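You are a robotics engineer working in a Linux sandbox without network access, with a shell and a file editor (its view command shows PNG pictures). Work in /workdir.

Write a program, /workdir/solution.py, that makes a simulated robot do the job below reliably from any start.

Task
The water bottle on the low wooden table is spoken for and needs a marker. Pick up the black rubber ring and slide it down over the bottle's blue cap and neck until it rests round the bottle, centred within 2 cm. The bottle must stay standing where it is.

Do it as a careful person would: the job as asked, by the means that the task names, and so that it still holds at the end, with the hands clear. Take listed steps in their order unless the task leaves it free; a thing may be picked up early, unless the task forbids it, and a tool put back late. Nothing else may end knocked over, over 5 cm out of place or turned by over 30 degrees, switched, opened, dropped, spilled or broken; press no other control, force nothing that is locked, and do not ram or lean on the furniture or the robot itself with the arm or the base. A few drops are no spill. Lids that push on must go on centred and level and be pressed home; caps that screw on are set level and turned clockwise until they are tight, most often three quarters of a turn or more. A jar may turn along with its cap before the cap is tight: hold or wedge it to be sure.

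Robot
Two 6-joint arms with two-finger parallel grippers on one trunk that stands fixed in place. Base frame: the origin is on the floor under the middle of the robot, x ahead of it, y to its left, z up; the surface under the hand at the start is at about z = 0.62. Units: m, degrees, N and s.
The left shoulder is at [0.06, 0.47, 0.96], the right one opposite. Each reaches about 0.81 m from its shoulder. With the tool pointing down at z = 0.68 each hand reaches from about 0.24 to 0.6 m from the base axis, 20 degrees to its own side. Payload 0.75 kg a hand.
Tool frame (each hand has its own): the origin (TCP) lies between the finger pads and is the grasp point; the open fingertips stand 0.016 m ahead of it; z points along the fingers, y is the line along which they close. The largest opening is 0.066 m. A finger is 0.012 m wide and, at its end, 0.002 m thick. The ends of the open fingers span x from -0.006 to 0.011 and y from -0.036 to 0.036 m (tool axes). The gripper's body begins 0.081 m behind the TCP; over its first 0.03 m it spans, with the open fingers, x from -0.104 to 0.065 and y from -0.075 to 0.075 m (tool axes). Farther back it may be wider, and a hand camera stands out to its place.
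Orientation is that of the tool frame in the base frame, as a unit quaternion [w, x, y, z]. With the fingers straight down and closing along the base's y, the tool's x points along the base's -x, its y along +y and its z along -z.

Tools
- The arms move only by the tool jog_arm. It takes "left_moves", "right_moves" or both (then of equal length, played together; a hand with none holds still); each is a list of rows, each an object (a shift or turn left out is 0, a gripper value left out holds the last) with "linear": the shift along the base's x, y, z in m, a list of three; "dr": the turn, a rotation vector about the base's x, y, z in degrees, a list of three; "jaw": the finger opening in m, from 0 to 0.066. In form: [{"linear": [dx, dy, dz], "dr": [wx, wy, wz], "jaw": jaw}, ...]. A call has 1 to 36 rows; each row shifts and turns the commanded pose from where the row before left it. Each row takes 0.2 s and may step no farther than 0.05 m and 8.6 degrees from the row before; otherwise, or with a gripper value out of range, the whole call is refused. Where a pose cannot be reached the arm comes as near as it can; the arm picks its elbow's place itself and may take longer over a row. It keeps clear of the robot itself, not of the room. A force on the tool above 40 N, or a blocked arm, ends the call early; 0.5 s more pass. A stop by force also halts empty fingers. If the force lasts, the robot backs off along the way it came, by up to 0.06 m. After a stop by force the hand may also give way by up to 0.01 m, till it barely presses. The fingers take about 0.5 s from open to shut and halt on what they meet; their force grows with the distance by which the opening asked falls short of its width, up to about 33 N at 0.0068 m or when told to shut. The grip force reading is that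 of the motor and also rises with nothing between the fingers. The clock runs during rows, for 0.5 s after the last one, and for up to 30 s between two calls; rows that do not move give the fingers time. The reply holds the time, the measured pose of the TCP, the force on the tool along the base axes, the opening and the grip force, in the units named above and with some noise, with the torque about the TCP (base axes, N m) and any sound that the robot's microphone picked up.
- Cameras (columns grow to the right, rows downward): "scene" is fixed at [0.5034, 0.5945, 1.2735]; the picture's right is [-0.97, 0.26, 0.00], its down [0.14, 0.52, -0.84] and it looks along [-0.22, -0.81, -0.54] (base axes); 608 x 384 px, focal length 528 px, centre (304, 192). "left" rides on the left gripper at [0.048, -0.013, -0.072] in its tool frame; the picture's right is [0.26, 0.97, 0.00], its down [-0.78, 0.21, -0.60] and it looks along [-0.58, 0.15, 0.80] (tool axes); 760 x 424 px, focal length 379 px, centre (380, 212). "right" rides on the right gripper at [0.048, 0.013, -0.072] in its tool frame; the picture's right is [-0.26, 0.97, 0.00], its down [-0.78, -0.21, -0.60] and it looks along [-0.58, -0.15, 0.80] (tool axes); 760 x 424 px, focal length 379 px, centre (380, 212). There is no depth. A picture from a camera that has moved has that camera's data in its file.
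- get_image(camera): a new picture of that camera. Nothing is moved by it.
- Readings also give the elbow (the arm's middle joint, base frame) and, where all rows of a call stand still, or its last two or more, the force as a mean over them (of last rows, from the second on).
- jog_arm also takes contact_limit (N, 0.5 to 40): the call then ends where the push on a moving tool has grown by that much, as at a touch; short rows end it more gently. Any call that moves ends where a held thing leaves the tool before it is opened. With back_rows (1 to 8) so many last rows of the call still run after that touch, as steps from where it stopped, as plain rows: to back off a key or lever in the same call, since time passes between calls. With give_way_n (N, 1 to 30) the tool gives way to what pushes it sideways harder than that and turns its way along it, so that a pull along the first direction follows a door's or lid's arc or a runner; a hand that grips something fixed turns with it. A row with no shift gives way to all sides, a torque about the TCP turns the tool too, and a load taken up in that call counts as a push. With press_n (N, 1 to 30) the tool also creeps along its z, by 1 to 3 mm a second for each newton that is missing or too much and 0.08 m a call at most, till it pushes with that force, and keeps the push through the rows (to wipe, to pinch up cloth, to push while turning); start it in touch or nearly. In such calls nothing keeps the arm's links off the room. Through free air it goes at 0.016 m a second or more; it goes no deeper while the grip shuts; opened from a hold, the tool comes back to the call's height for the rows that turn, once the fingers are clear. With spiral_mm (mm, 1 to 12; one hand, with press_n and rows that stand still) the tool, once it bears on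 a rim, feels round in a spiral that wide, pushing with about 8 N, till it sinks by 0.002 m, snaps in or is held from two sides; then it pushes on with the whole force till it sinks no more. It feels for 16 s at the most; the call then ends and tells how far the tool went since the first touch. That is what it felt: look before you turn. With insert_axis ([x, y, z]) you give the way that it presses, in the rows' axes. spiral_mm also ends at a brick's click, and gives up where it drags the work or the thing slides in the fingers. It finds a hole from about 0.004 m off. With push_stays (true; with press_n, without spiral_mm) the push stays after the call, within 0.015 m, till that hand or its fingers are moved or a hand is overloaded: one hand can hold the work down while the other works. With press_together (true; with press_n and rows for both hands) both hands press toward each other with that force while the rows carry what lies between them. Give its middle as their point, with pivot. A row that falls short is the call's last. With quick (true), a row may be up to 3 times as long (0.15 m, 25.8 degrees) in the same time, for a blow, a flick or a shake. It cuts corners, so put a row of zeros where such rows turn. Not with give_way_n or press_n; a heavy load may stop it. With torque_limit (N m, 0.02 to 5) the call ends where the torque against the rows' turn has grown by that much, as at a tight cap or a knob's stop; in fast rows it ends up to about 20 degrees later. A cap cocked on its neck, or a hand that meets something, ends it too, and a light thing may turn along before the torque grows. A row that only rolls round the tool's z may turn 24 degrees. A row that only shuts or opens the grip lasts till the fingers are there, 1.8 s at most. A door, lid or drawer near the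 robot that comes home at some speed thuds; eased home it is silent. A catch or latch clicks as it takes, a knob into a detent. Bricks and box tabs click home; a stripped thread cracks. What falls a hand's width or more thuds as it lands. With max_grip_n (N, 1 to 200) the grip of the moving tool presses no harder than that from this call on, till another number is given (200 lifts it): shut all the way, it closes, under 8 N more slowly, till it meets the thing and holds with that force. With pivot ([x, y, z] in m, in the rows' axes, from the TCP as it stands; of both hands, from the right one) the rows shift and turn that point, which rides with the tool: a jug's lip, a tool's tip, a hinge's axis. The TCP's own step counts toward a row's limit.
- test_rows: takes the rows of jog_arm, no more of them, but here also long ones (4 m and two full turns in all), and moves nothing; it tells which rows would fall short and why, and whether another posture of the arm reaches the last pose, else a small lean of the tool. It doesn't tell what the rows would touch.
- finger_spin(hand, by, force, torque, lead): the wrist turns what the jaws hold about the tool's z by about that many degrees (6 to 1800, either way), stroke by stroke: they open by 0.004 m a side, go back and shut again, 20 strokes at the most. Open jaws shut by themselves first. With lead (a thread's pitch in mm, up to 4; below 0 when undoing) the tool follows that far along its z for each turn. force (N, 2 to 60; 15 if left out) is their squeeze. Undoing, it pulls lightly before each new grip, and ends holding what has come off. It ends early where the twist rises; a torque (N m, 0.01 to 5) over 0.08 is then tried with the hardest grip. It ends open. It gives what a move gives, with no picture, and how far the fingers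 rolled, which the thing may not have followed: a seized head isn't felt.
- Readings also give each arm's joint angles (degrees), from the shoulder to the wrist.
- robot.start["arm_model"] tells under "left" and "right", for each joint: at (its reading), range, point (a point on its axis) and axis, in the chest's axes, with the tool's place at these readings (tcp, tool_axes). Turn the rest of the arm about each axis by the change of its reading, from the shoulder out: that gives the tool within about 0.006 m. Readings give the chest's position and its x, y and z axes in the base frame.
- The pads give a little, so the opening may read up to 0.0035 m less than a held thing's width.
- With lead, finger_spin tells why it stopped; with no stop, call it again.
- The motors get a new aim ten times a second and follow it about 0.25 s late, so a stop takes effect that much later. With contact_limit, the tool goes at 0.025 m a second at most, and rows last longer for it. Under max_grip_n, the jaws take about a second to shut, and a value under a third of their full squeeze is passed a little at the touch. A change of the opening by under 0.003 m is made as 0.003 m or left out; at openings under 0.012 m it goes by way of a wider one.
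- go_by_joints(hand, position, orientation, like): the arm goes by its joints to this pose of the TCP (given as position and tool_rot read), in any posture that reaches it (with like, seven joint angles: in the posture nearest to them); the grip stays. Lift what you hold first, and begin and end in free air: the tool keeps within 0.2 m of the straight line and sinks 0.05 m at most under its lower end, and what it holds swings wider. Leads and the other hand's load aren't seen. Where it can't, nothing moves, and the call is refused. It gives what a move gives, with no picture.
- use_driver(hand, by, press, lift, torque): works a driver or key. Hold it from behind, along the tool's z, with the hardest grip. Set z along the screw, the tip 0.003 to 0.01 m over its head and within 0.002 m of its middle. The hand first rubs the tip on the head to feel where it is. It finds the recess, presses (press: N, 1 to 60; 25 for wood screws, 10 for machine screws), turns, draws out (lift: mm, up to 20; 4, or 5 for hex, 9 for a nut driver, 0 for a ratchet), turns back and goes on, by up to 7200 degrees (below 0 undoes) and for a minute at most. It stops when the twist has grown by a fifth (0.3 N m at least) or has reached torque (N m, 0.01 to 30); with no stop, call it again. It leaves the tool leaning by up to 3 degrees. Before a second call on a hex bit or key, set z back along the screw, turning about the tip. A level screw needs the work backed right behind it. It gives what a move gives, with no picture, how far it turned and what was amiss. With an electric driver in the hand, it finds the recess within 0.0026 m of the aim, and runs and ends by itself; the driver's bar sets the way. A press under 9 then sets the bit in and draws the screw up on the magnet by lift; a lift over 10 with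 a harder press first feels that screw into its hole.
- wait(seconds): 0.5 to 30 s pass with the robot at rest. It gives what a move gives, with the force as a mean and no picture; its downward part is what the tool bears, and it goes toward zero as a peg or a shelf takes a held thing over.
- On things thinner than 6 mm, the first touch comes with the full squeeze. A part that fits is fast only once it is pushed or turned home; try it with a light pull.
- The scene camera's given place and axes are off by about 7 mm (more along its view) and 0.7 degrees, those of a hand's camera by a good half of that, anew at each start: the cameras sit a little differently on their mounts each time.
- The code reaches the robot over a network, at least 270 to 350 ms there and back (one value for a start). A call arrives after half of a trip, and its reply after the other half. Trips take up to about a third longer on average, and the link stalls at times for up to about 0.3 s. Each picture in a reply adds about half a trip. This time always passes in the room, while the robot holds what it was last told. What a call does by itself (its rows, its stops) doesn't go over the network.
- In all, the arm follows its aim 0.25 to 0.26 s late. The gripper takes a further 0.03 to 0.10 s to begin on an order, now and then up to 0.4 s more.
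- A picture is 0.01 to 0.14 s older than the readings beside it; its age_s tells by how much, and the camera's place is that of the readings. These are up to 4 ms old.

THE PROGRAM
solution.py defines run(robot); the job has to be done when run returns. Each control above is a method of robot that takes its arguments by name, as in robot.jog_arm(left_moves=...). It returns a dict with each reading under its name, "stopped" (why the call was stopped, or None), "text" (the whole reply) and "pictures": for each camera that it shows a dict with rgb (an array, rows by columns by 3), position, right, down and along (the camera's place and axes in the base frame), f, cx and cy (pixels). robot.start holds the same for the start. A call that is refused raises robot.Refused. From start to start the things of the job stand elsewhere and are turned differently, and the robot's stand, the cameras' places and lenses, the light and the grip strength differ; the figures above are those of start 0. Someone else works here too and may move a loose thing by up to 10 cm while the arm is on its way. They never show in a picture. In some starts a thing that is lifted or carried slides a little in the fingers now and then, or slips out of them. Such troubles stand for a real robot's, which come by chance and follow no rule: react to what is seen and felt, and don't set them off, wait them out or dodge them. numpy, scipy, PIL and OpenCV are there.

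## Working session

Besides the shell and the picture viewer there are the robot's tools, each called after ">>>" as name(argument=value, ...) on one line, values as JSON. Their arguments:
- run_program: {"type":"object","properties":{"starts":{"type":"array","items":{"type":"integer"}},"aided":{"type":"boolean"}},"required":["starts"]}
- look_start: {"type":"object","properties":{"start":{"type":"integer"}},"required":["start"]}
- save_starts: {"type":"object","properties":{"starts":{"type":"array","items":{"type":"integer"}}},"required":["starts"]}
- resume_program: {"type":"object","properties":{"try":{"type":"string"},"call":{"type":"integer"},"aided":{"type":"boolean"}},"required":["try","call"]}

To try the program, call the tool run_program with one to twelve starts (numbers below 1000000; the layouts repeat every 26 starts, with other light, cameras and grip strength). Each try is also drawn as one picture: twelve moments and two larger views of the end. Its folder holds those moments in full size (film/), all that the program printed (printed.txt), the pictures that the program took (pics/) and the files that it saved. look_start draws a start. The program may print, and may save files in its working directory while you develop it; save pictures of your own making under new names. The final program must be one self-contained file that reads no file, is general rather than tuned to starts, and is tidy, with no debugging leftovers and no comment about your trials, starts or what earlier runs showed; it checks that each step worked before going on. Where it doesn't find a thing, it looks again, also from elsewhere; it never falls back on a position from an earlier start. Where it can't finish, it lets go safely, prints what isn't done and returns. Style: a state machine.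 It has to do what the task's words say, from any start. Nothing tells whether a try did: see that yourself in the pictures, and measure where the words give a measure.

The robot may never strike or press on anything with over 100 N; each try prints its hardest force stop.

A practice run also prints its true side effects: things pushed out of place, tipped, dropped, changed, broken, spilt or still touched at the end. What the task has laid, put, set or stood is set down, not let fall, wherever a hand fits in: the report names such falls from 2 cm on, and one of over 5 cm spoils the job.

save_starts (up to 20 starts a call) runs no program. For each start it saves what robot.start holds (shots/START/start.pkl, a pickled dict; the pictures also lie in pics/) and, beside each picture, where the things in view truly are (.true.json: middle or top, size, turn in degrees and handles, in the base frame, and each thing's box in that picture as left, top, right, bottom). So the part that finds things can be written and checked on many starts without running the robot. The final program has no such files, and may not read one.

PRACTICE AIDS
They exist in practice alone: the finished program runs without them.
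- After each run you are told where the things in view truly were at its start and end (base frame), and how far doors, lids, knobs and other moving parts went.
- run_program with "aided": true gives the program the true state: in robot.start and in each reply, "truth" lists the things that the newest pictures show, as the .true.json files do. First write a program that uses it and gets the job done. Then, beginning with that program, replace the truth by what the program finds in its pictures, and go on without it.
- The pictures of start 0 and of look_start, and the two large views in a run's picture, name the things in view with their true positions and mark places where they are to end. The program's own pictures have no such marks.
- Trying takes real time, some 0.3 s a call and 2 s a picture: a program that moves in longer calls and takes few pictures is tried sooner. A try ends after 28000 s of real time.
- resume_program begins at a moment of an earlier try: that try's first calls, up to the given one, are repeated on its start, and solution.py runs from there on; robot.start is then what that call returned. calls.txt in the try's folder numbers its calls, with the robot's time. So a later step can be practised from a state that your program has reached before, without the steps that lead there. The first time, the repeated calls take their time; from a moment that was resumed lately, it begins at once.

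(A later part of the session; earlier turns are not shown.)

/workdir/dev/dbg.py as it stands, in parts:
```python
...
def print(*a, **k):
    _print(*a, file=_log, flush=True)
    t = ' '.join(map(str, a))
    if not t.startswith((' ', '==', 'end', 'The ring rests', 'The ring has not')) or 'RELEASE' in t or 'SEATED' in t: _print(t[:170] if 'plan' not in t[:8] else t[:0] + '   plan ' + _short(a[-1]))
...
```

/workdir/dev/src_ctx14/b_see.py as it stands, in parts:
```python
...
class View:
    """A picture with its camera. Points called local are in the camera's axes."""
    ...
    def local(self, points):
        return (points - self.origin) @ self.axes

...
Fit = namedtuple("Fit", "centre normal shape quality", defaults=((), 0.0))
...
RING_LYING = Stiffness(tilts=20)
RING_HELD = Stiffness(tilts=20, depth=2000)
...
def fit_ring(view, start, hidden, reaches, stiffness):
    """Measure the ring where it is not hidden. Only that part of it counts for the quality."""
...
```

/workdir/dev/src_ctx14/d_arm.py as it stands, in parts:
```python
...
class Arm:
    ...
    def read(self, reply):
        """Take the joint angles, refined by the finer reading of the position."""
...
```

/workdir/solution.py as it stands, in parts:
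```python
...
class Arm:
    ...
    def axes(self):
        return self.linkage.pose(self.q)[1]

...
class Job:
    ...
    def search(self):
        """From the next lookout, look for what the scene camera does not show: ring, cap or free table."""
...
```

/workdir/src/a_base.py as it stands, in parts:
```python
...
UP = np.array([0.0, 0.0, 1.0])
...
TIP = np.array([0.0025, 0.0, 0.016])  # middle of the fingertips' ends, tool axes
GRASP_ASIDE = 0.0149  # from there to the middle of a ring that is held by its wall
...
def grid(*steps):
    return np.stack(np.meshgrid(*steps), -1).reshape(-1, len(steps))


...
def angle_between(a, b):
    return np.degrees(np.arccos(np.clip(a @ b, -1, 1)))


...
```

```bash
cd /workdir; for r in 153_start3042 154_start3043 154_start3044 153_start3037; do echo; echo $r; awk '{printf "%s:%s%s ", $1,$2,($4=="get_image"?"i":"")}' runs/$r/calls.txt; done; echo; for f in wall creep e16 e17; do echo "--- $f"; head -40 dev/$f.py | cut -c1-200; done
```

```text
153_start3042
1:0.6i 2:7.5 3:14.3 4:14.7i 5:17.9 6:26.0 7:28.2 8:28.6i 9:31.2 10:31.6i 11:34.5 12:34.8i 13:35.3i 14:38.4 15:40.7 16:41.0i 17:42.9 18:43.3i 19:44.8 20:45.2i 21:46.8 22:47.1i 23:50.7 24:51.1i 25:54.1 26:54.5i 27:55.0i 28:58.8 29:59.2i 30:59.7i 31:62.9 32:63.3i 33:65.8 34:67.5 35:67.8i 36:70.6 37:72.4 38:72.9i 39:75.4 40:76.9 41:77.3i 42:79.3 43:79.6i 44:81.2 45:82.4 46:83.7 47:85.1 48:86.3 49:87.6 50:88.9 51:90.1 52:91.8 53:93.5 54:95.1 55:96.6 56:97.9 57:99.6 58:100.8 59:102.7 60:104.1 61:105.7 62:106.9 63:108.2 64:109.4 65:111.3 66:112.6 67:113.9 68:115.3 69:116.8 70:118.0 71:119.4 72:121.0 73:122.9 74:124.4 75:125.8 76:127.1 77:128.4 78:129.6 79:131.3 80:132.5 81:134.0 82:134.5i 83:136.4 84:138.1 85:139.4 86:140.7 87:142.5 88:144.2 89:145.4 90:147.1 91:148.6 92:149.9 93:151.2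 94:152.4 95:153.7 96:155.2 97:156.8 98:158.0 99:159.2 100:160.5 101:162.0 102:163.4 103:164.7 104:166.0 105:167.2 106:167.6i 107:169.8 108:171.0 109:172.5 110:173.7 111:175.0 112:176.2 113:177.5 114:178.8 115:180.0 116:181.2 117:182.6 118:184.0 119:185.5 120:186.7 121:188.1 122:189.4 123:190.6 124:191.9 125:193.1 126:194.3 127:195.6 128:197.3 129:198.8 130:200.0 131:201.3 132:202.6 133:203.8 134:205.1 135:206.5 136:207.8 137:209.0 138:210.3 139:211.6 140:212.8 141:214.1 142:215.4 143:217.0 144:218.5 145:219.8 146:221.4 147:223.3 148:224.7 149:226.2 150:227.6 151:229.0 152:230.5 153:231.9 154:233.2 155:234.5 156:235.7 157:236.9 158:238.2 159:239.6 160:241.1 161:242.3 162:243.6 163:244.8 164:246.1 165:247.3 166:248.7 167:250.0 168:251.3 169:252.5 170:253.8 171:255.6 172:256.8 173:258.7 174:260.5 175:262.4 176:263.7 177:265.1 178:266.6 179:268.4 180:268.8i 181:271.6 182:271.9i 183:272.5i 184:274.8 185:275.2i 186:278.1 187:279.6 188:279.9i 189:282.9 190:284.4 191:284.7i 192:287.1 193:288.6 194:288.9i 195:290.8 196:291.2i 197:292.7 198:293.9 199:295.4 200:296.9 201:298.2 202:299.4 203:300.8 204:302.0 205:303.2 206:304.5 207:305.9 208:307.2 209:308.5 210:310.2 211:311.6 212:312.0i 213:313.7 214:315.0 215:316.3 216:317.7 217:319.3 218:321.2 219:322.4 220:324.1 221:325.3 222:326.7 223:327.9 224:328.3i 225:330.4 226:332.2 227:332.5i 228:334.7 229:336.1 230:336.5i 231:338.1 232:339.7 233:341.3 234:343.0 235:344.7 236:345.9 237:347.6 238:348.0i 239:350.0 240:351.3 241:353.5 242:353.8i 243:356.8 244:358.2 245:358.6i 246:366.4 247:366.7i 248:368.9 249:376.4 250:376.7i 251:378.7 252:381.8 253:382.1i 254:384.2 255:387.1 256:387.4i 257:389.4 258:392.6 259:392.9i 260:397.5 261:399.4 262:406.9 263:407.2i 264:409.3 265:412.4 266:412.7i 267:414.8 268:417.6 269:417.9i 270:420.0 271:423.1 272:423.5i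 273:428.1 
154_start3043
1:0.6i 2:8.2 3:11.2 4:15.4 5:15.8i 6:18.2 7:18.5i 8:21.4 9:21.7i 10:22.2i 11:25.7 12:27.7 13:28.0i 14:29.9 15:30.2i 16:31.6 17:31.9i 18:33.5 19:33.8i 20:35.3 21:35.6i 22:39.1 23:39.4i 24:42.4 25:42.7i 26:43.2i 27:47.0 28:47.4i 29:47.8i 30:51.4 31:51.7i 32:54.1 33:54.4i 34:56.9 35:57.2i 36:59.3 37:59.7i 38:61.6 39:61.9i 40:63.4 41:64.6 42:65.9 43:67.3 44:68.5 45:69.7 46:71.0 47:72.2 48:73.4 49:75.0 50:76.5 51:77.7 52:78.9 53:80.1 54:81.4 55:82.6 56:83.8 57:85.0 58:86.2 59:87.5 60:88.7 61:89.9 62:91.1 63:92.3 64:93.8 65:95.6 66:96.8 67:98.2 68:99.9 69:101.3 70:102.5 71:103.7 72:105.0 73:105.2i 74:106.7 75:107.9 76:109.2 77:110.4 78:112.0 79:113.2 80:114.7 81:115.0i 82:116.4 83:117.6 84:118.8 85:120.1 86:121.5 87:122.9 88:124.1 89:125.3 90:126.6 91:127.8 92:129.0 93:130.2 94:130.6i 95:132.0 96:133.8 97:134.1i 98:136.1 99:137.5 100:139.7 101:140.0i 102:143.0 103:143.3i 104:150.9 105:151.2i 106:153.2 107:160.6 108:160.9i 109:163.0 110:166.0 111:166.3i 112:168.3 113:171.2 114:171.6i 115:173.6 116:176.6 117:176.9i 118:181.5 119:183.4 120:190.8 121:191.1i 122:193.1 123:196.1 124:196.4i 125:198.5 126:201.3 127:201.6i 128:203.6 129:206.6 130:206.9i 131:211.6 
154_start3044
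1:0.6i 2:7.1 3:9.8 4:14.5 5:14.9i 6:17.4 7:17.8i 8:20.4 9:20.8i 10:21.4i 11:24.6 12:26.6 13:27.0i 14:28.9 15:29.3i 16:30.9 17:31.2i 18:32.8 19:33.1i 20:36.8 21:37.2i 22:40.3 23:40.7i 24:41.2i 25:44.8 26:45.2i 27:45.8i 28:47.7 29:48.0i 30:56.0 31:58.6 32:66.7 33:68.4 34:68.8i 35:71.5 36:71.9i 37:74.8 38:75.2i 39:75.8i 40:78.9 41:81.0 42:81.4i 43:83.4 44:83.8i 45:85.3 46:85.7i 47:87.2 48:87.6i 49:91.3 50:91.7i 51:94.9 52:95.3i 53:95.8i 54:96.5i 55:101.5 56:103.8 57:105.6 58:106.9 59:109.8 60:110.2i 61:112.9 62:116.4 63:116.9i 64:119.4 65:122.1 66:122.5i 67:125.2 68:125.6i 69:128.3 70:128.7i 71:129.3i 72:132.4 73:134.5 74:134.8i 75:136.8 76:137.1i 77:138.6 78:139.0i 79:140.6 80:141.0i 81:142.5 82:142.9i 83:146.4 84:146.8i 85:149.7 86:150.1i 87:150.7i 88:154.4 89:154.8i 90:155.3i 91:158.6 92:159.0i 93:161.3 94:161.7i 95:164.7 96:165.1i 97:167.5 98:167.8i 99:169.8 100:170.2i 101:171.8 102:173.3 103:174.7 104:176.0 105:177.5 106:179.0 107:180.2 108:181.5 109:182.8 110:184.1 111:185.3 112:186.6 113:187.9 114:189.2 115:190.5 116:191.8 117:192.2i 118:194.8 119:196.7 120:198.8 121:199.2i 122:202.4 123:209.3 124:209.6i 
153_start3037
1:0.6i 2:8.2 3:10.9 4:18.9 5:21.2 6:21.5i 7:24.0 8:24.4i 9:27.1 10:27.4i 11:28.0i 12:31.4 13:33.6 14:34.0i 15:35.9 16:36.2i 17:37.8 18:38.1i 19:39.6 20:40.0i 21:42.6 22:44.5 23:44.9i 24:47.8 25:51.4 26:51.8i 27:54.2 28:55.7 29:56.0i 30:58.5 31:58.8i 32:61.7 33:62.0i 34:62.6i 35:65.7 36:67.8 37:68.1i 38:70.0 39:70.4i 40:71.9 41:72.2i 42:73.8 43:74.1i 44:75.6 45:76.0i 46:79.7 47:80.0i 48:83.1 49:83.5i 50:84.0i 51:87.7 52:88.0i 53:88.5i 54:94.6 55:98.1 56:98.4i 57:100.7 58:101.0i 59:101.6i 60:106.4 61:106.8i 62:109.0 63:109.3i 64:112.3 65:112.6i 66:115.0 67:115.4i 68:117.6 69:119.0 70:119.3i 71:121.1 72:122.6 73:123.9 74:125.3 75:126.8 76:128.2 77:129.9 78:131.5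 79:133.4 80:134.7 81:136.0 82:137.2 83:138.5 84:139.8 85:141.0 86:142.3 87:143.9 88:145.4 89:146.7 90:148.2 91:149.6 92:150.9 93:152.1 94:153.6 95:155.4 96:157.1 97:158.4 98:159.8 99:160.2i 100:162.9 101:164.8 102:167.0 103:167.4i 104:170.5 105:177.6 106:177.9i 
--- wall

JAW_HOLD = 0.003; JAW_ASTRIDE = 0.018; LEAST_SQUASH = -1
_gp = grasp_point
def grasp_point(t): return _gp(t) + [0, -JOB.arm.linkage.outward * 0.0149, 0]
_ci = Job.close_in
def _close_in(s):
    s.arm.set_jaw(JAW_ASTRIDE); return _ci(s)
Job.close_in = _close_in
def _grip(self):
    arm = self.arm; print('== grip', SPY.n)
    self.picks += 1
    arm.set_jaw(JAW_HOLD)
    view = arm.look()
    between = np.append(arm.place(arm.tips + grasp_point(self.plan.pick.tilt))[:2], self.lying[2])
    start = Fit(view.local(between), view.axes.T @ UP)
    ring = fit_ring(view, start, self.closing_line(view), (12, 6, 3, 2), RING_SQUEEZED)
    if ring.quality < 0.3 or np.linalg.norm(ring.centre - start.centre) > 0.005:
        raise Setback("the ring is not between the fingertips")
    self.hold(view, ring)
    return self.lift
Job.grip = _grip
def _release(s):
    a = s.arm; _save(s); print('   RELEASE miss', (a.place(s.held_at) - s.seat) * 1000, 'lift_offs', s.lift_offs, SPY.n)
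    s.held = None
    a.set_jaw(0.013); a.look(); print('   hand', (a.place(s.held_at) - s.seat) * 1000, _tr())
    for _ in range(6):
        a.nudge(s.held_at, s.seat + 0.012 * UP, gain=0)
        if a.place(s.held_at)[2] > s.seat[2] + 0.008: break
    return s.verify
Job.release = _release
Job.recover = lambda s: None
Job.withdraw = lambda s: None
Job.set_down = lambda s: None

JAW_HOLD = 0.0
RING_SQUEEZED = Stiffness(tilts=100, height=2000); RING_HELD = Stiffness(tilts=20, depth=1e3); RING_SLID = Stiffness(tilts=2)
def _sj(s, opening):
    s.jaw = opening
    reply = s.robot.jog_arm(**{s.side + "_moves": [{"jaw": opening}] + [s.STILL] * 4}, max_grip_n=4); s.read(reply)
    print('   jaw', opening, s.opening, s.squeeze, reply['stopped'], _tr())
--- creep
import sys,re,glob,numpy as np
np.set_printoptions(precision=1,suppress=True,linewidth=200)
for r in sys.argv[1:]:
  for f in sorted(glob.glob(f'runs/{r}_*/log.txt')):
    T=open(f).read()
    for k,part in enumerate(T.split('== grip')[1:]):
        pre=T.split('== grip')[k]; pl=re.findall(r"side='(\w+)', pick=Approach\(cost=[^,]*, yaw=[^,]*, tilt=np.float64\(([^)]*)",pre)
        if not pl: continue
        side,tilt=pl[-1]; s=1 if side=='left' else -1
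        M=np.array([[0.26*s,.97,0],[-.78,.21*s,-.6],[-.58,.15*s,.8]])
        part=re.split('== (release|survey)',part)[0]
        j=re.search(r'jaw \(0.0,\) (\S+) (\S+)',part); seen={}
        for m in re.finditer(r'   ring #(\d+) \[([^]]*)\].* q (\S+)',part):
            if float(m[3])>0.7: seen.setdefault(int(m[1]),np.array(m[2].split(),float)@M)
        v=np.array(list(seen.values()))
        if len(v): print(f.split('/')[1],side[0],tilt,j[1],j[2],'dz',(v[:,2]-v[0,2])[1:9],'end',v[-1]-v[0])
--- e16


np.set_printoptions(precision=2, suppress=True, linewidth=220)
def send(arm, aim, n, still=1):
    rows=[]
    for a in np.linspace(arm.aim, aim, n+1)[1:]:
        (p,R),(p2,R2)=map(arm.linkage.pose_as_read,(arm.aim,a))
        rows.append({'linear':(p2-p).tolist(),'dr':rotation_vector(R,R2).tolist()}); arm.aim=a
    q=arm.q.copy(); r=arm.robot.jog_arm(left_moves=rows+[arm.STILL]*still); arm.read(r)
    return f"dq {arm.q-q} lead {arm.aim-arm.q} F {r['left_ft_force']} t {r['clock']}"
def run(robot):
    arm=Arm(robot,'left'); arm.bend()
    q=np.array([-5,55,48,16,52,-27.]); p,A=arm.linkage.pose(q)
    arm.move(np.zeros(3),p+[0,0,.06],A); arm.move(np.zeros(3),p,A,step=0.012); arm.rest()
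    print('q',arm.q,'lead',arm.aim-arm.q)
    for k in range(3): print('still',send(arm,arm.aim,1))
    base=arm.aim.copy()
    for j,amp in ((1,0.8),(1,1.5),(2,0.2),(2,0.5),(0,0.3)):
        for n in (1,6):
            print('joint',j,'amp',amp,'rows',n)
            for s in (1,-1,1,-1,0):
                print('  ',s,send(arm,base+s*amp*np.eye(6)[j],n))
--- e17


np.set_printoptions(precision=2, suppress=True, linewidth=220)
def send(arm, aim, n, still=1):
    rows=[]
    for a in np.linspace(arm.aim, aim, n+1)[1:]:
        (p,R),(p2,R2)=map(arm.linkage.pose_as_read,(arm.aim,a))
        rows.append({'linear':(p2-p).tolist(),'dr':rotation_vector(R,R2).tolist()}); arm.aim=a
    q=arm.q.copy(); r=arm.robot.jog_arm(left_moves=rows+[arm.STILL]*still); arm.read(r)
    return f"dq {arm.q-q} lead {arm.aim-arm.q} F {r['left_ft_force']} t {r['clock']}"
def run(robot):
    arm=Arm(robot,'left'); arm.bend()
    q=np.array([-5,55,48,16,52,-27.]); p,A=arm.linkage.pose(q)
    arm.move(np.zeros(3),p+[0,0,.06],A); arm.move(np.zeros(3),p,A,step=0.012); arm.rest()
    base=arm.aim.copy()
    for s in (1,-1,1,-1):
        print(s,send(arm,base+s*0.5*np.eye(6)[2],1))
        for k in range(4):
            r=robot.wait(seconds=0.5); q=arm.q.copy(); arm.read(r); print('     ',arm.q-q,r['clock'])
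    for n,still in ((1,0),(1,1),(1,8),(6,1),(6,8),(15,1)):
        P=[]
        for s in (1,-1)*8:
            send(arm,base+s*0.5*np.eye(6)[2],n,still); P.append(np.r_[arm.place(TIP)*1000,arm.q])
        P=np.array(P).reshape(8,2,-1)
        print(n,still,'std',np.sqrt(P.var(0).mean(0)),'swing',(P[:,0]-P[:,1]).mean(0)[[0,2,5,7]])
```

View /workdir/runs/154_start3043/film.png

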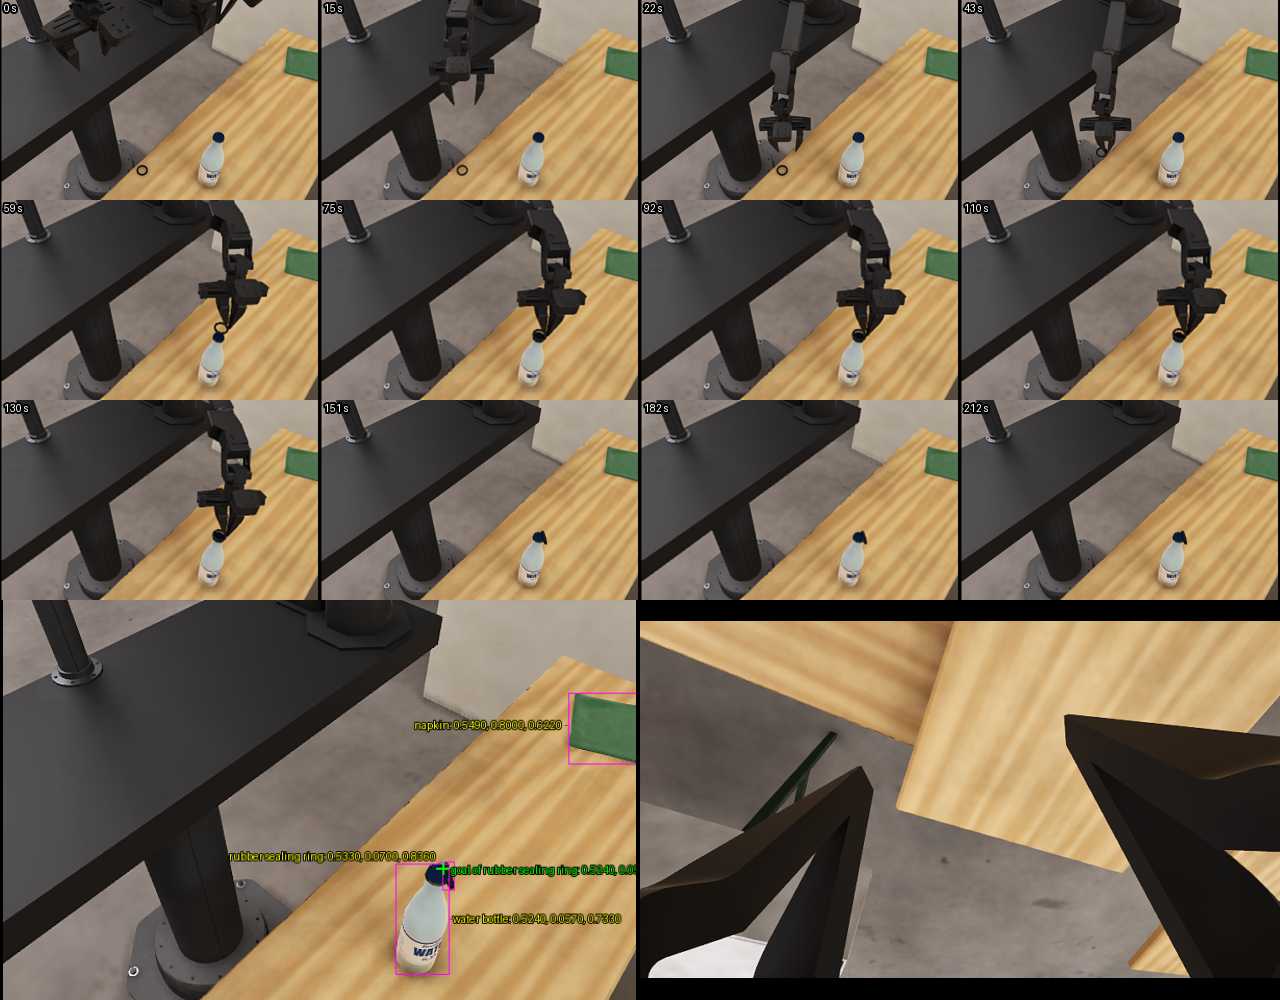

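```bash
cd /workdir && cat > dev/probe.py <<'E'
def run(robot):
    s = robot.start
    for side in ('left',):
        print({k: s[k] for k in s if k in (side+'_position', side+'_opening', side+'_grasp_force', side+'_ft_force', 'clock', 'stopped')})
    r = robot.get_image(camera="left")
    print([(t['centre'], t.get('tilt')) for t in r.get('truth', [])][:2])
E
cp dev/probe.py solution.py
python3 - <<'E'
import cv2,glob,numpy as np
rows=[]
for r in ('154_start3043','153_start3042'):
    fs=sorted(glob.glob(f'/workdir/runs/{r}/pics/*left.png')); print([f[-12:-9] for f in fs])
E
```

```text
['000', '012', '016', '018', '020', '023', '025', '028', '030', '033', '036', '039', '041', '044', '046', '088', '097', '113', '116', '121', '130', '133', '137', '140']
['000', '016', '020', '022', '024', '027', '029', '032', '035', '038', '042', '046', '049', '052', '100', '128', '210', '213', '216', '219', '222', '226', '228', '245', '258', '261', '264', '273', '277', '286', '289', '293', '296']
```

>>> resume_program(try="154_start3043", call=95, aided=true)

```text
start 3043: the program ran to its end; ended at 133 s after 1 calls; force stops 0; side effects: sealring is still touched; picture: runs/155_start3043/film.png
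truly, at the start (base frame, m): rubber sealing ring middle [0.355, -0.058, 0.623], turned 73.0 degrees; water bottle middle [0.524, 0.057, 0.733], turned 72.0 degrees
truly, at the end (base frame, m): rubber sealing ring middle [0.524, 0.058, 0.85], turned 80.0 degrees; water bottle middle [0.524, 0.057, 0.734], turned 72.0 degrees
{'stopped': None, 'clock': 132.0, 'left_position': [0.5338, 0.0672, 0.8687], 'left_ft_force': [13.3, -9.6, 2.4], 'left_opening': 0.0051, 'left_grasp_force': 6.9}
[([0.524, 0.058, 0.85], 4), ([0.524, 0.057, 0.734], 0)]
```

>>> resume_program(try="154_start3043", call=96, aided=true)

```text
start 3043: the program ran to its end; ended at 134 s after 1 calls; force stops 0; side effects: sealring is still touched; picture: runs/156_start3043/film.png
truly, at the start (base frame, m): rubber sealing ring middle [0.355, -0.058, 0.623], turned 73.0 degrees; water bottle middle [0.524, 0.057, 0.733], turned 72.0 degrees
truly, at the end (base frame, m): rubber sealing ring middle [0.533, 0.07, 0.836], turned 100.0 degrees; water bottle middle [0.524, 0.057, 0.733], turned 72.0 degrees
{'stopped': 'stopped in row 4 (left hand): the held thing left the tool; the commanded pose is now the measured one', 'clock': 133.8, 'left_position': [0.5332, 0.069, 0.8684], 'left_ft_force': [-11.3, 8.9, -2.6], 'left_opening': 0.0, 'left_grasp_force': 17.8}
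[([0.533, 0.069, 0.836], 78), ([0.524, 0.057, 0.733], 0)]
```

```bash
cd /workdir && cp dev/solution_145.py solution.py; python3 - <<'E'
import cv2,glob,numpy as np
ims=[]
for f in [f'runs/154_start3043/pics/{n}_left.png' for n in ('028','046','088','113')]+glob.glob('runs/155_start3043/pics/*left.png')+['runs/154_start3043/pics/121_left.png']+[f'runs/153_start3042/pics/{n}_left.png' for n in ('029','100','228','258','264','273')]:
    im=cv2.resize(cv2.imread(f)[50:250,220:440],None,fx=2,fy=2,interpolation=cv2.INTER_CUBIC)
    im=(255*(im/255.)**0.6).astype(np.uint8); cv2.putText(im,f[5:],(5,390),0,0.5,(0,255,255),1); ims.append(im)
cv2.imwrite('dev/m.png',np.vstack([np.hstack(ims[i:i+3]) for i in range(0,12,3)]))
E
```

```text
(no output)
```

View /workdir/dev/m.png

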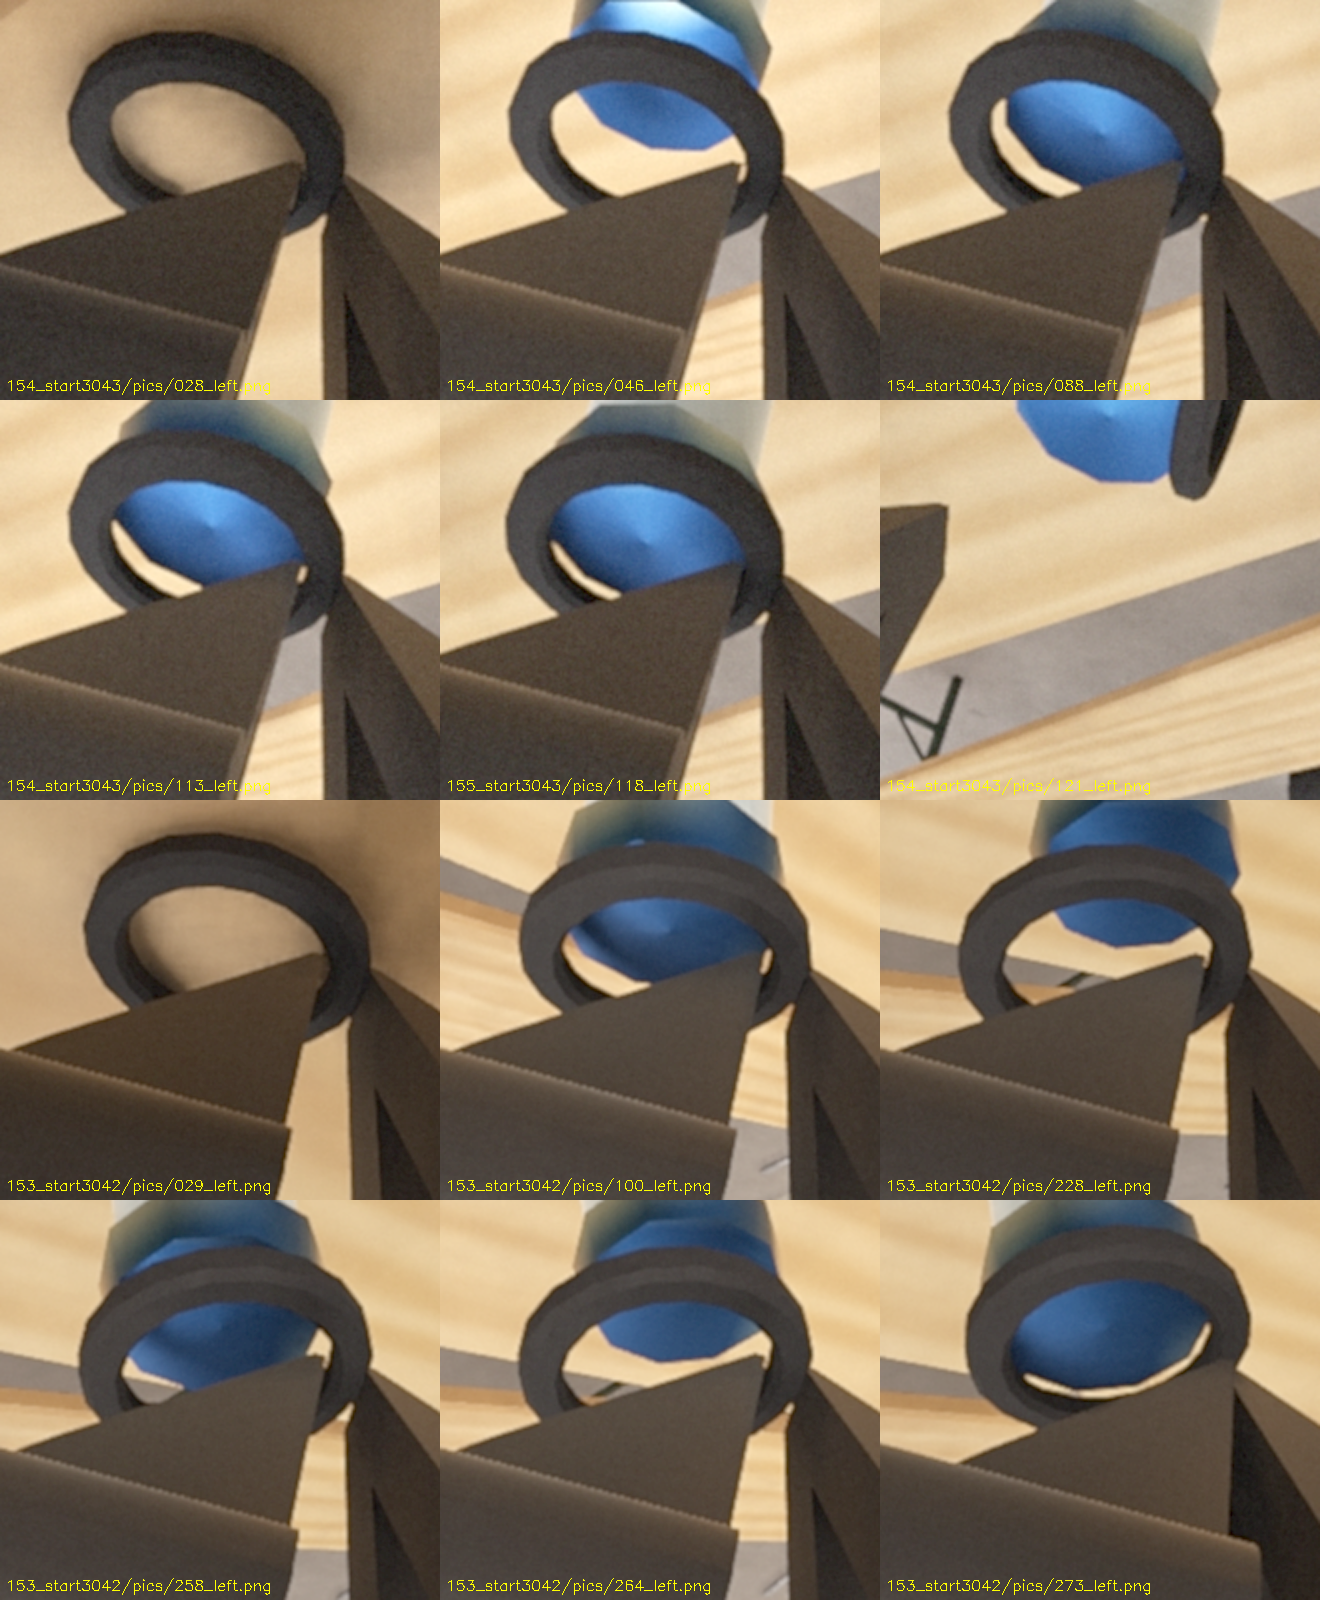

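```bash
cd /workdir && cat > dev/e20.py <<'E'


np.set_printoptions(precision=2, suppress=True, linewidth=220)
def run(robot):
    S = {"linear": [0, 0, 0]}
    def jog(rows, f=FORCE):
        return robot.jog_arm(**{SIDE + '_moves': rows}, max_grip_n=f)
    def rd(r): return f"{r[SIDE+'_opening']*1000:.1f}/{r[SIDE+'_grasp_force']:.0f}" + ('!' if r['stopped'] else '')
    state = [None]
    def tr(tag):
        r = robot.get_image(camera=SIDE); v = View(r['pictures'][SIDE])
        t = [t for t in r.get('truth', []) if 'ring' in t['name']]
        R = Rotation.from_quat(np.roll(r[SIDE+'_tool_rot'], -1)).as_matrix(); p = np.array(r[SIDE+'_position'])
        hid = np.zeros(v.rgb.shape[:2], np.float32)
        if state[0] is None:
            c = v.local(p + R @ (TIP - [0, (1 if SIDE == 'left' else -1) * GRASP_ASIDE, 0.002]))
            fits = [fit_ring(v, Fit(c + d, v.axes.T @ UP), hid, (20, 12, 6, 3, 2), RING_LYING) for d in grid([-.006, 0, .006], [-.006, 0, .006], [0])]
            f = max(fits, key=lambda f: f.quality); state[0] = f; state.append(f)
        else:
            f = state[0] = fit_ring(v, state[0], hid, (8, 4, 2), RING_HELD)
        print(tag, r['clock'], rd(r), 'shift', (f.centre - state[1].centre) @ v.axes.T @ R * 1000, f'turn {angle_between(f.normal, state[1].normal):.1f} q {f.quality:.2f}', t and (t[0]['centre'], t[0]['tilt']))
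    for j in JAWS:
        print('jaw', j, rd(jog([{"jaw": j}] + [S] * 4, 6.0)))
        tr('grip')
    jog([{"linear": [0, 0, 0.01]}] * 5 + [S]); tr('up')
    for k in range(4):
        print('  ', *[rd(jog([{"linear": [0.002 * s, 0, 0.008 * s]}] * 2 + [S])) for s in (1, -1) * 8])
        tr('jig')
E
mk() { (cat src/a_base.py src/b_see.py; echo "SIDE, FORCE, JAWS = $1"; cat dev/e20.py) > solution.py; }; mk "'left', 6.0, [0.0]"; cat > dev/mk.sh <<'E'
cd /workdir; (cat src/a_base.py src/b_see.py; echo "SIDE, FORCE, JAWS = $1"; cat dev/${2:-e20}.py) > solution.py; python3 -c "import solution"; rm -rf __pycache__
E
```

```text
(no output)
```

>>> resume_program(try="154_start3043", call=21, aided=true)

```text
start 3043: the program crashed; ended at 40 s after 2 calls; force stops 0; side effects: sealring is still touched; picture: runs/157_start3043/film.png
truly, at the start (base frame, m): rubber sealing ring middle [0.355, -0.058, 0.623], turned 73.0 degrees; water bottle middle [0.524, 0.057, 0.733], turned 72.0 degrees
truly, at the end (base frame, m): rubber sealing ring middle [0.356, -0.059, 0.623], turned 78.0 degrees; water bottle middle [0.524, 0.057, 0.733], turned 72.0 degrees
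jaw 0.0 5.1/8
Traceback (most recent call last):
  File "solution.py", line 439, in run
    tr('grip')
    ~~^^^^^^^^
  File "solution.py", line 428, in tr
    R = Rotation.from_quat(np.roll(r[SIDE+'_tool_rot'], -1)).as_matrix(); p = np.array(r[SIDE+'_position'])
                                   ~^^^^^^^^^^^^^^^^^^
KeyError: 'left_tool_rot'
```

```bash
cd /workdir && sh dev/mk.sh "'left', 6.0, [0.0, 0.004]"
```

```text
(no output)
```

>>> resume_program(try="154_start3043", call=21, aided=true)

```text
start 3043: the program crashed; ended at 40 s after 2 calls; force stops 0; side effects: sealring is still touched; picture: runs/158_start3043/film.png
truly, at the start (base frame, m): rubber sealing ring middle [0.355, -0.058, 0.623], turned 73.0 degrees; water bottle middle [0.524, 0.057, 0.733], turned 72.0 degrees
truly, at the end (base frame, m): rubber sealing ring middle [0.356, -0.059, 0.623], turned 78.0 degrees; water bottle middle [0.524, 0.057, 0.733], turned 72.0 degrees
jaw 0.0 5.1/7
Traceback (most recent call last):
  File "solution.py", line 439, in run
    tr('grip')
    ~~^^^^^^^^
  File "solution.py", line 428, in tr
    R = Rotation.from_quat(np.roll(r[SIDE+'_tool_rot'], -1)).as_matrix(); p = np.array(r[SIDE+'_position'])
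                                   ~^^^^^^^^^^^^^^^^^^
KeyError: 'left_tool_rot'
```

```bash
cd /workdir && sh dev/mk.sh "'left', 6.0, [0.004]"
```

```text
(no output)
```

>>> resume_program(try="154_start3043", call=21, aided=true)

```text
start 3043: the program crashed; ended at 40 s after 2 calls; force stops 0; side effects: sealring is still touched; picture: runs/159_start3043/film.png
truly, at the start (base frame, m): rubber sealing ring middle [0.355, -0.058, 0.623], turned 73.0 degrees; water bottle middle [0.524, 0.057, 0.733], turned 72.0 degrees
truly, at the end (base frame, m): rubber sealing ring middle [0.356, -0.059, 0.623], turned 78.0 degrees; water bottle middle [0.524, 0.057, 0.733], turned 72.0 degrees
jaw 0.004 5.4/3
Traceback (most recent call last):
  File "solution.py", line 439, in run
    tr('grip')
    ~~^^^^^^^^
  File "solution.py", line 428, in tr
    R = Rotation.from_quat(np.roll(r[SIDE+'_tool_rot'], -1)).as_matrix(); p = np.array(r[SIDE+'_position'])
                                   ~^^^^^^^^^^^^^^^^^^
KeyError: 'left_tool_rot'
```

```bash
cd /workdir && python3 - <<'E'
p='dev/e20.py'; s=open(p).read()
s=s.replace("        return robot.jog_arm(**{SIDE + '_moves': rows}, max_grip_n=f)","        last.update(robot.jog_arm(**{SIDE + '_moves': rows}, max_grip_n=f)); return last")
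s=s.replace('''    S = {"linear": [0, 0, 0]}''','''    S = {"linear": [0, 0, 0]}; last = {}''')
s=s.replace("r = robot.get_image(camera=SIDE); v","last.update(robot.get_image(camera=SIDE)); r = last; v")
open(p,'w').write(s)
E
sh dev/mk.sh "'left', 6.0, [0.0]"
```

```text
(no output)
```

>>> resume_program(try="154_start3043", call=21, aided=true)

```text
start 3043: the program ran to its end; ended at 136 s after 72 calls; force stops 0; side effects: sealring is still touched; picture: runs/160_start3043/film.png
truly, at the start (base frame, m): rubber sealing ring middle [0.355, -0.058, 0.623], turned 73.0 degrees; water bottle middle [0.524, 0.057, 0.733], turned 72.0 degrees
truly, at the end (base frame, m): rubber sealing ring middle [0.357, -0.056, 0.665], turned 79.0 degrees; water bottle middle [0.524, 0.057, 0.733], turned 72.0 degrees
jaw 0.0 5.1/7
grip 39.0 5.1/7 shift [0. 0. 0.] turn 0.0 q 0.66 ([0.356, -0.059, 0.623], 0)
up 42.2 5.1/8 shift [0.1  0.02 0.05] turn 1.8 q 0.74 ([0.352, -0.051, 0.648], 2)
   5.1/7 5.1/8 5.1/7 5.1/7 5.1/7 5.1/8 5.1/8 5.1/7 5.1/7 5.1/8 5.1/8 5.1/8 5.1/7 5.1/7 5.1/8 5.1/8
jig 65.5 5.1/8 shift [0.05 0.02 0.02] turn 1.9 q 0.74 ([0.357, -0.056, 0.665], 2)
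   5.1/7 5.1/7 5.1/7 5.1/7 5.1/7 5.1/8 5.1/8 5.1/7 5.1/7 5.1/7 5.1/7 5.1/7 5.1/7 5.1/7 5.1/7 5.1/8
jig 88.7 5.1/8 shift [0.03 0.03 0.03] turn 1.5 q 0.74 ([0.357, -0.055, 0.665], 2)
   5.1/7 5.1/8 5.1/7 5.1/8 5.1/7 5.1/7 5.1/7 5.1/7 5.1/7 5.1/7 5.1/7 5.1/7 5.1/8 5.1/7 5.1/7 5.1/8
jig 111.9 5.1/8 shift [0.   0.02 0.03] turn 1.5 q 0.73 ([0.357, -0.055, 0.665], 2)
   5.1/7 5.1/8 5.1/7 5.1/8 5.1/7 5.1/8 5.1/7 5.1/7 5.1/8 5.1/8 5.1/7 5.1/7 5.1/7 5.1/7 5.1/8 5.1/7
jig 135.1 5.1/7 shift [-0.02  0.02  0.01] turn 1.5 q 0.75 ([0.357, -0.056, 0.665], 2)
```

```bash
cd /workdir && python3 - <<'E'
s=open('dev/e20.py').read()
s=s[:s.index("    for j in JAWS:")]+'''    jog([S]); tr('start')
    for j in JAWS:
        print('jaw', j, rd(jog([{"jaw": j}] + [S] * 4)))
        tr('grip')
    z0 = last[SIDE+'_position'][2]
    for k in range(10):
        o = []
        for i in range(12):
            jog([{"linear": [0, 0, -0.005]}, S]); o.append(f"{(last[SIDE+'_position'][2]-z0)*1000:.1f}")
            if last[SIDE+'_position'][2] < z0 - DEPTH or last['stopped']: break
        o.append(rd(last))
        for i in range(12):
            if last['stopped'] or last[SIDE+'_position'][2] > z0 + 0.002: break
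            jog([{"linear": [0, 0, 0.007]}] * (3 if i == 0 else 1) + [S]); o.append(f"{(last[SIDE+'_position'][2]-z0)*1000:.1f}")
        print('  ', *o); tr('cycle')
        if last[SIDE+'_opening'] < 0.0042: break
'''
open('dev/e21.py','w').write("DEPTH = 0.002\n"+s)
E
sh dev/mk.sh "'left', 6.0, [0.004]" e21
```

```text
(no output)
```

>>> resume_program(try="154_start3043", call=94, aided=true)

```text
start 3043: the program ran to its end; ended at 196 s after 55 calls; force stops 0; side effects: sealring is still touched; picture: runs/161_start3043/film.png
truly, at the start (base frame, m): rubber sealing ring middle [0.355, -0.058, 0.623], turned 73.0 degrees; water bottle middle [0.524, 0.057, 0.733], turned 72.0 degrees
truly, at the end (base frame, m): rubber sealing ring middle [0.52, 0.066, 0.844], turned 60.0 degrees; water bottle middle [0.524, 0.057, 0.733], turned 73.0 degrees
start 131.7 5.1/7 shift [0. 0. 0.] turn 0.0 q 0.57 ([0.525, 0.057, 0.851], 0)
jaw 0.004 5.1/5
grip 134.8 5.1/5 shift [-0.02 -0.    0.03] turn 0.2 q 0.57 ([0.525, 0.058, 0.851], 0)
   -0.6 -1.4 -3.0 4.8/4 -1.5 2.1
cycle 141.8 4.8/4 shift [-1.59  0.31 -0.99] turn 14.1 q 0.57 ([0.523, 0.059, 0.855], 16)
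   2.4 2.3 0.0 -1.4 -1.7 -2.8 4.8/5 -2.3 1.5 3.6
cycle 153.7 4.8/4 shift [-1.81  0.43 -1.05] turn 15.7 q 0.64 ([0.523, 0.059, 0.857], 17)
   4.1 4.8 4.1 1.9 -2.0 -2.3 4.8/4 -1.2 2.8
cycle 164.4 4.8/4 shift [-1.89  0.46 -1.  ] turn 15.4 q 0.64 ([0.524, 0.059, 0.856], 17)
   3.2 2.7 0.1 -1.1 -2.1 4.8/4 -0.3 2.3
cycle 173.9 4.8/4 shift [-1.87  0.34 -1.19] turn 14.2 q 0.61 ([0.523, 0.06, 0.856], 15)
   2.6 3.5 1.7 -0.7 -1.9 -2.9 4.8/4 -1.2 0.6 5.0
cycle 185.8 4.8/4 shift [-1.87  0.41 -1.35] turn 15.2 q 0.65 ([0.522, 0.06, 0.858], 17)
   5.2 3.6 3.1 1.2 -1.3 -2.9 4.8/4 1.8
cycle 195.8 3.1/0 shift [-0.84 -0.49 -0.46] turn 19.7 q 0.06 ([0.52, 0.066, 0.844], 47)
```

```bash
cd /workdir && sh dev/mk.sh "'left', 6.0, []" e21
```

```text
(no output)
```

>>> resume_program(try="154_start3043", call=94, aided=true)

```text
start 3043: the program ran to its end; ended at 199 s after 57 calls; force stops 0; side effects: none; picture: runs/162_start3043/film.png
truly, at the start (base frame, m): rubber sealing ring middle [0.355, -0.058, 0.623], turned 73.0 degrees; water bottle middle [0.524, 0.057, 0.733], turned 72.0 degrees
truly, at the end (base frame, m): rubber sealing ring middle [0.527, 0.073, 0.835], turned 4.0 degrees; water bottle middle [0.524, 0.057, 0.733], turned 73.0 degrees
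start 131.8 5.1/7 shift [0. 0. 0.] turn 0.0 q 0.56 ([0.525, 0.057, 0.851], 0)
   -0.9 -1.6 -3.2 4.8/7 -2.3 0.0 4.0
cycle 140.6 4.4/6 shift [-1.59  0.73 -0.75] turn 15.0 q 0.39 ([0.523, 0.06, 0.859], 18)
   4.8 5.6 3.7 1.3 0.0 -1.4 -2.7 4.4/6 -0.2 2.7
cycle 152.6 4.4/6 shift [-2.1   0.55 -1.19] turn 19.7 q 0.66 ([0.524, 0.059, 0.857], 21)
   3.2 3.9 2.5 -0.5 -2.8 4.4/6 -2.0 2.6
cycle 162.0 4.4/6 shift [-2.04  0.48 -1.04] turn 18.6 q 0.61 ([0.523, 0.059, 0.856], 20)
   2.8 3.9 1.3 -0.4 -1.9 -3.0 4.4/6 -1.9 0.6 4.2
cycle 173.9 4.4/5 shift [-2.11  0.55 -1.07] turn 18.1 q 0.61 ([0.523, 0.06, 0.858], 19)
   4.4 5.2 3.6 0.2 0.0 -1.0 -2.4 4.4/6 -0.4 0.0 3.8
cycle 187.2 4.4/5 shift [-1.88  0.48 -0.93] turn 17.5 q 0.64 ([0.523, 0.06, 0.857], 18)
   4.1 4.9 2.8 -0.7 -1.1 -3.3 4.4/5 0.1 1.6
cycle 198.3 0.0/18 shift [-1.68  0.28 -0.78] turn 20.0 q 0.06 ([0.527, 0.073, 0.835], 79)
```

```bash
cd /workdir && cp dev/solution_145.py solution.py; cat > dev/hs.py <<'E'
import sys,re,glob,numpy as np
R=[]
for f in sorted(glob.glob('runs/*/log.txt')):
    n=int(f.split('/')[1][:3])
    if n<int(sys.argv[1]): continue
    T=open(f).read()
    for m in re.finditer(r'RELEASE miss \[([^]]*)\] checks \d+ protr (\S+) op (\S+)',T):
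        rest=T[m.end():]
        a=re.search(r'== release .*?ring\[([^]]*)\] t(\d+)',rest); b=re.search(r'SEATED.*',rest); j=re.search(r'JOLT \[([^]]*)',rest)
        if not(a and b): continue
        e=re.search(r'ring\[([^]]*)\] t(\d+)',b[0]); t=99 if not e or float(e[1].split(',')[2])<.8 else min(int(e[2]),180-int(e[2]))
        miss=np.array(m[1].split(),float)
        R.append((round(float(a[1].split(',')[2])*1000-849),t,np.hypot(*miss[:2]),np.hypot(*np.array(j[1].split(),float)[:2]) if j else -1,n))
R=np.array(R); print(len(R))
for g in np.unique(R[:,0]): print('true gap',g,sorted(R[R[:,0]==g,1].astype(int).tolist()))
E
python3 dev/hs.py 90; for f in rel rel2; do echo "--- $f"; head -30 dev/$f.py | cut -c1-180; done; cat dev/rs.py | head -30 | cut -c1-200
```

```text
65
true gap 1.0 [1, 1, 2, 2, 2, 2, 2, 5, 67, 99]
true gap 2.0 [0, 0, 1, 1, 1, 1, 1, 1, 1, 1, 1, 1, 1, 2, 2, 2, 2, 2, 3, 3, 3, 4, 6, 6, 8, 8, 14, 21, 21]
true gap 3.0 [1, 1, 1, 1, 1, 2, 3, 3, 3, 4, 6, 12, 16, 20, 20, 27, 27, 29, 38]
true gap 4.0 [1, 1, 2, 3, 4, 8, 15]
--- rel
import sys,glob,base64,subprocess
subprocess.run('sh dev/build.sh dev; rm -f log.txt',shell=True)
blobs={f:base64.b64encode(open(f,'rb').read()).decode() for f in sys.argv[2:]}
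open('solution.py','a').write(f'''
import base64
BLOBS={blobs!r}
def run(robot):
    def dist(b):
        d=pickle.loads(base64.b64decode(b)); s=d['_arm']['side']; L=Linkage.__new__(Linkage); vars(L).update(d['_link'])
        return np.linalg.norm(L.pose(d['_arm']['q'])[0]-robot.start[s+'_position'])
    k=min(BLOBS,key=lambda k:dist(BLOBS[k])); j=restore(robot,base64.b64decode(BLOBS[k])); a=j.arm
    def say(t):
        v=a.look(); f=fit_ring(v,last[0],j.closing_line(v),(8,4,2),Stiffness(tilts=2,shape=(1,300),depth=3000)); last[0]=f
        _print(t,f'op {{a.opening*1000:.1f}} sq {{a.squeeze}} hand',(a.place(j.held_at)-seat)@H*1000,'ring',(v.base(f.centre)-seat)@H*1000,f'sh {{f.shape[0]:.3f}} q {{f.quality:.2f
    last=[j.held]; H=attitude(j.plan.put.yaw,0)*[1,1,-1]
    def jaw(mm): a.set_jaw(mm/1000); say('')
    def down(d):
        z=a.place(j.held_at)[2]-d
        for _ in range(4):
            if a.place(j.held_at)[2]>z+0.0005: a.nudge(j.held_at,np.append(seat[:2],z),gain=0)
    def step(): a.set_jaw(max(a.jaw,a.opening)+JAW_STEP)
    seat=j.seat.copy(); j.held=None
'''+''.join('    '+l+'\n' for l in open(sys.argv[1]).read().split('\n'))+'''
    a.set_jaw(JAW_OPEN); a.look(); _print('END',_tr())
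''')
--- rel2
import sys,glob,base64,subprocess
subprocess.run('sh dev/build.sh dev; rm -f log.txt',shell=True)
blobs={f:base64.b64encode(open(f,'rb').read()).decode() for f in sys.argv[2:]}
open('solution.py','a').write(f'''
import base64
BLOBS={blobs!r}
def run(robot):
    global GRIP_FORCE
    def dist(b):
        d=pickle.loads(base64.b64decode(b)); s=d['_arm']['side']; L=Linkage.__new__(Linkage); vars(L).update(d['_link'])
        return np.linalg.norm(L.pose(d['_arm']['q'])[0]-robot.start[s+'_position'])
    k=min(BLOBS,key=lambda k:dist(BLOBS[k])); j=restore(robot,base64.b64decode(BLOBS[k])); a=j.arm
    def say(t=''):
        v=a.look(); f=fit_ring(v,last[0],a.hidden(v),(8,4,2),Stiffness(tilts=2,depth=1000)); last[0]=f
        _print(t,f'op {{a.opening*1000:.1f}} F {{SPY.last[a.side+"_grasp_force"]}} hand',(a.place(j.held_at)-seat)@H*1000,'ring',(v.base(f.centre)-seat)@H*1000,'n',np.degrees(v.axe
    last=[j.held]; H=attitude(j.plan.put.yaw,0)*[1,1,-1]
    def jaw(mm): a.set_jaw(mm/1000); say('')
    def down(d):
        z=a.place(j.held_at)[2]-d
        for _ in range(4):
            if a.place(j.held_at)[2]>z+0.0005: a.nudge(j.held_at,np.append(seat[:2],z),gain=0)
    seat=j.seat.copy()
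'''+''.join('    '+l+'\n' for l in open(sys.argv[1]).read().split('\n'))+'''
    _print('END',_tr())
''')
import sys,re,glob
rows=[]
for r in sys.argv[1:]:
  for f in sorted(glob.glob(f'runs/{r}_*/log.txt')):
    L=open(f).read()
    for m in re.finditer(r'RELEASE miss \[(.*?)\] checks (\d+) protr (\S+) op (\S+) # (\d+)\n== release.*? ring\[(.*?)\] t(\d+) bot\[(.*?)\] t(\d+)\n.*?ring\[(.*?)\] t(\d+) bot\[(.*?)\] t(\d+)',L):
        pl=re.findall(r"side='(\w+)', pick=Approach\(cost=.*?tilt=np.float64\((.*?)\)",L[:m.start()])[-1]
        s=re.search(r'SEATED \[(.*?)\] q (\S+) +ring\[(.*?)\] t(\d+)',L[m.end():])
        miss=list(map(float,m[1].split()))
        rows.append((miss[2],f"{f.split('/')[1]} #{m[5]} {pl[0][0]} tilt {pl[1]:>5} gap {miss[2]:.1f} off {(miss[0]**2+miss[1]**2)**.5:.2f} protr {m[3]} op {m[4]} z {m[6].split(',')[2]} t{m[7]} -> t{m
for g,r in sorted(rows): print(r)
```

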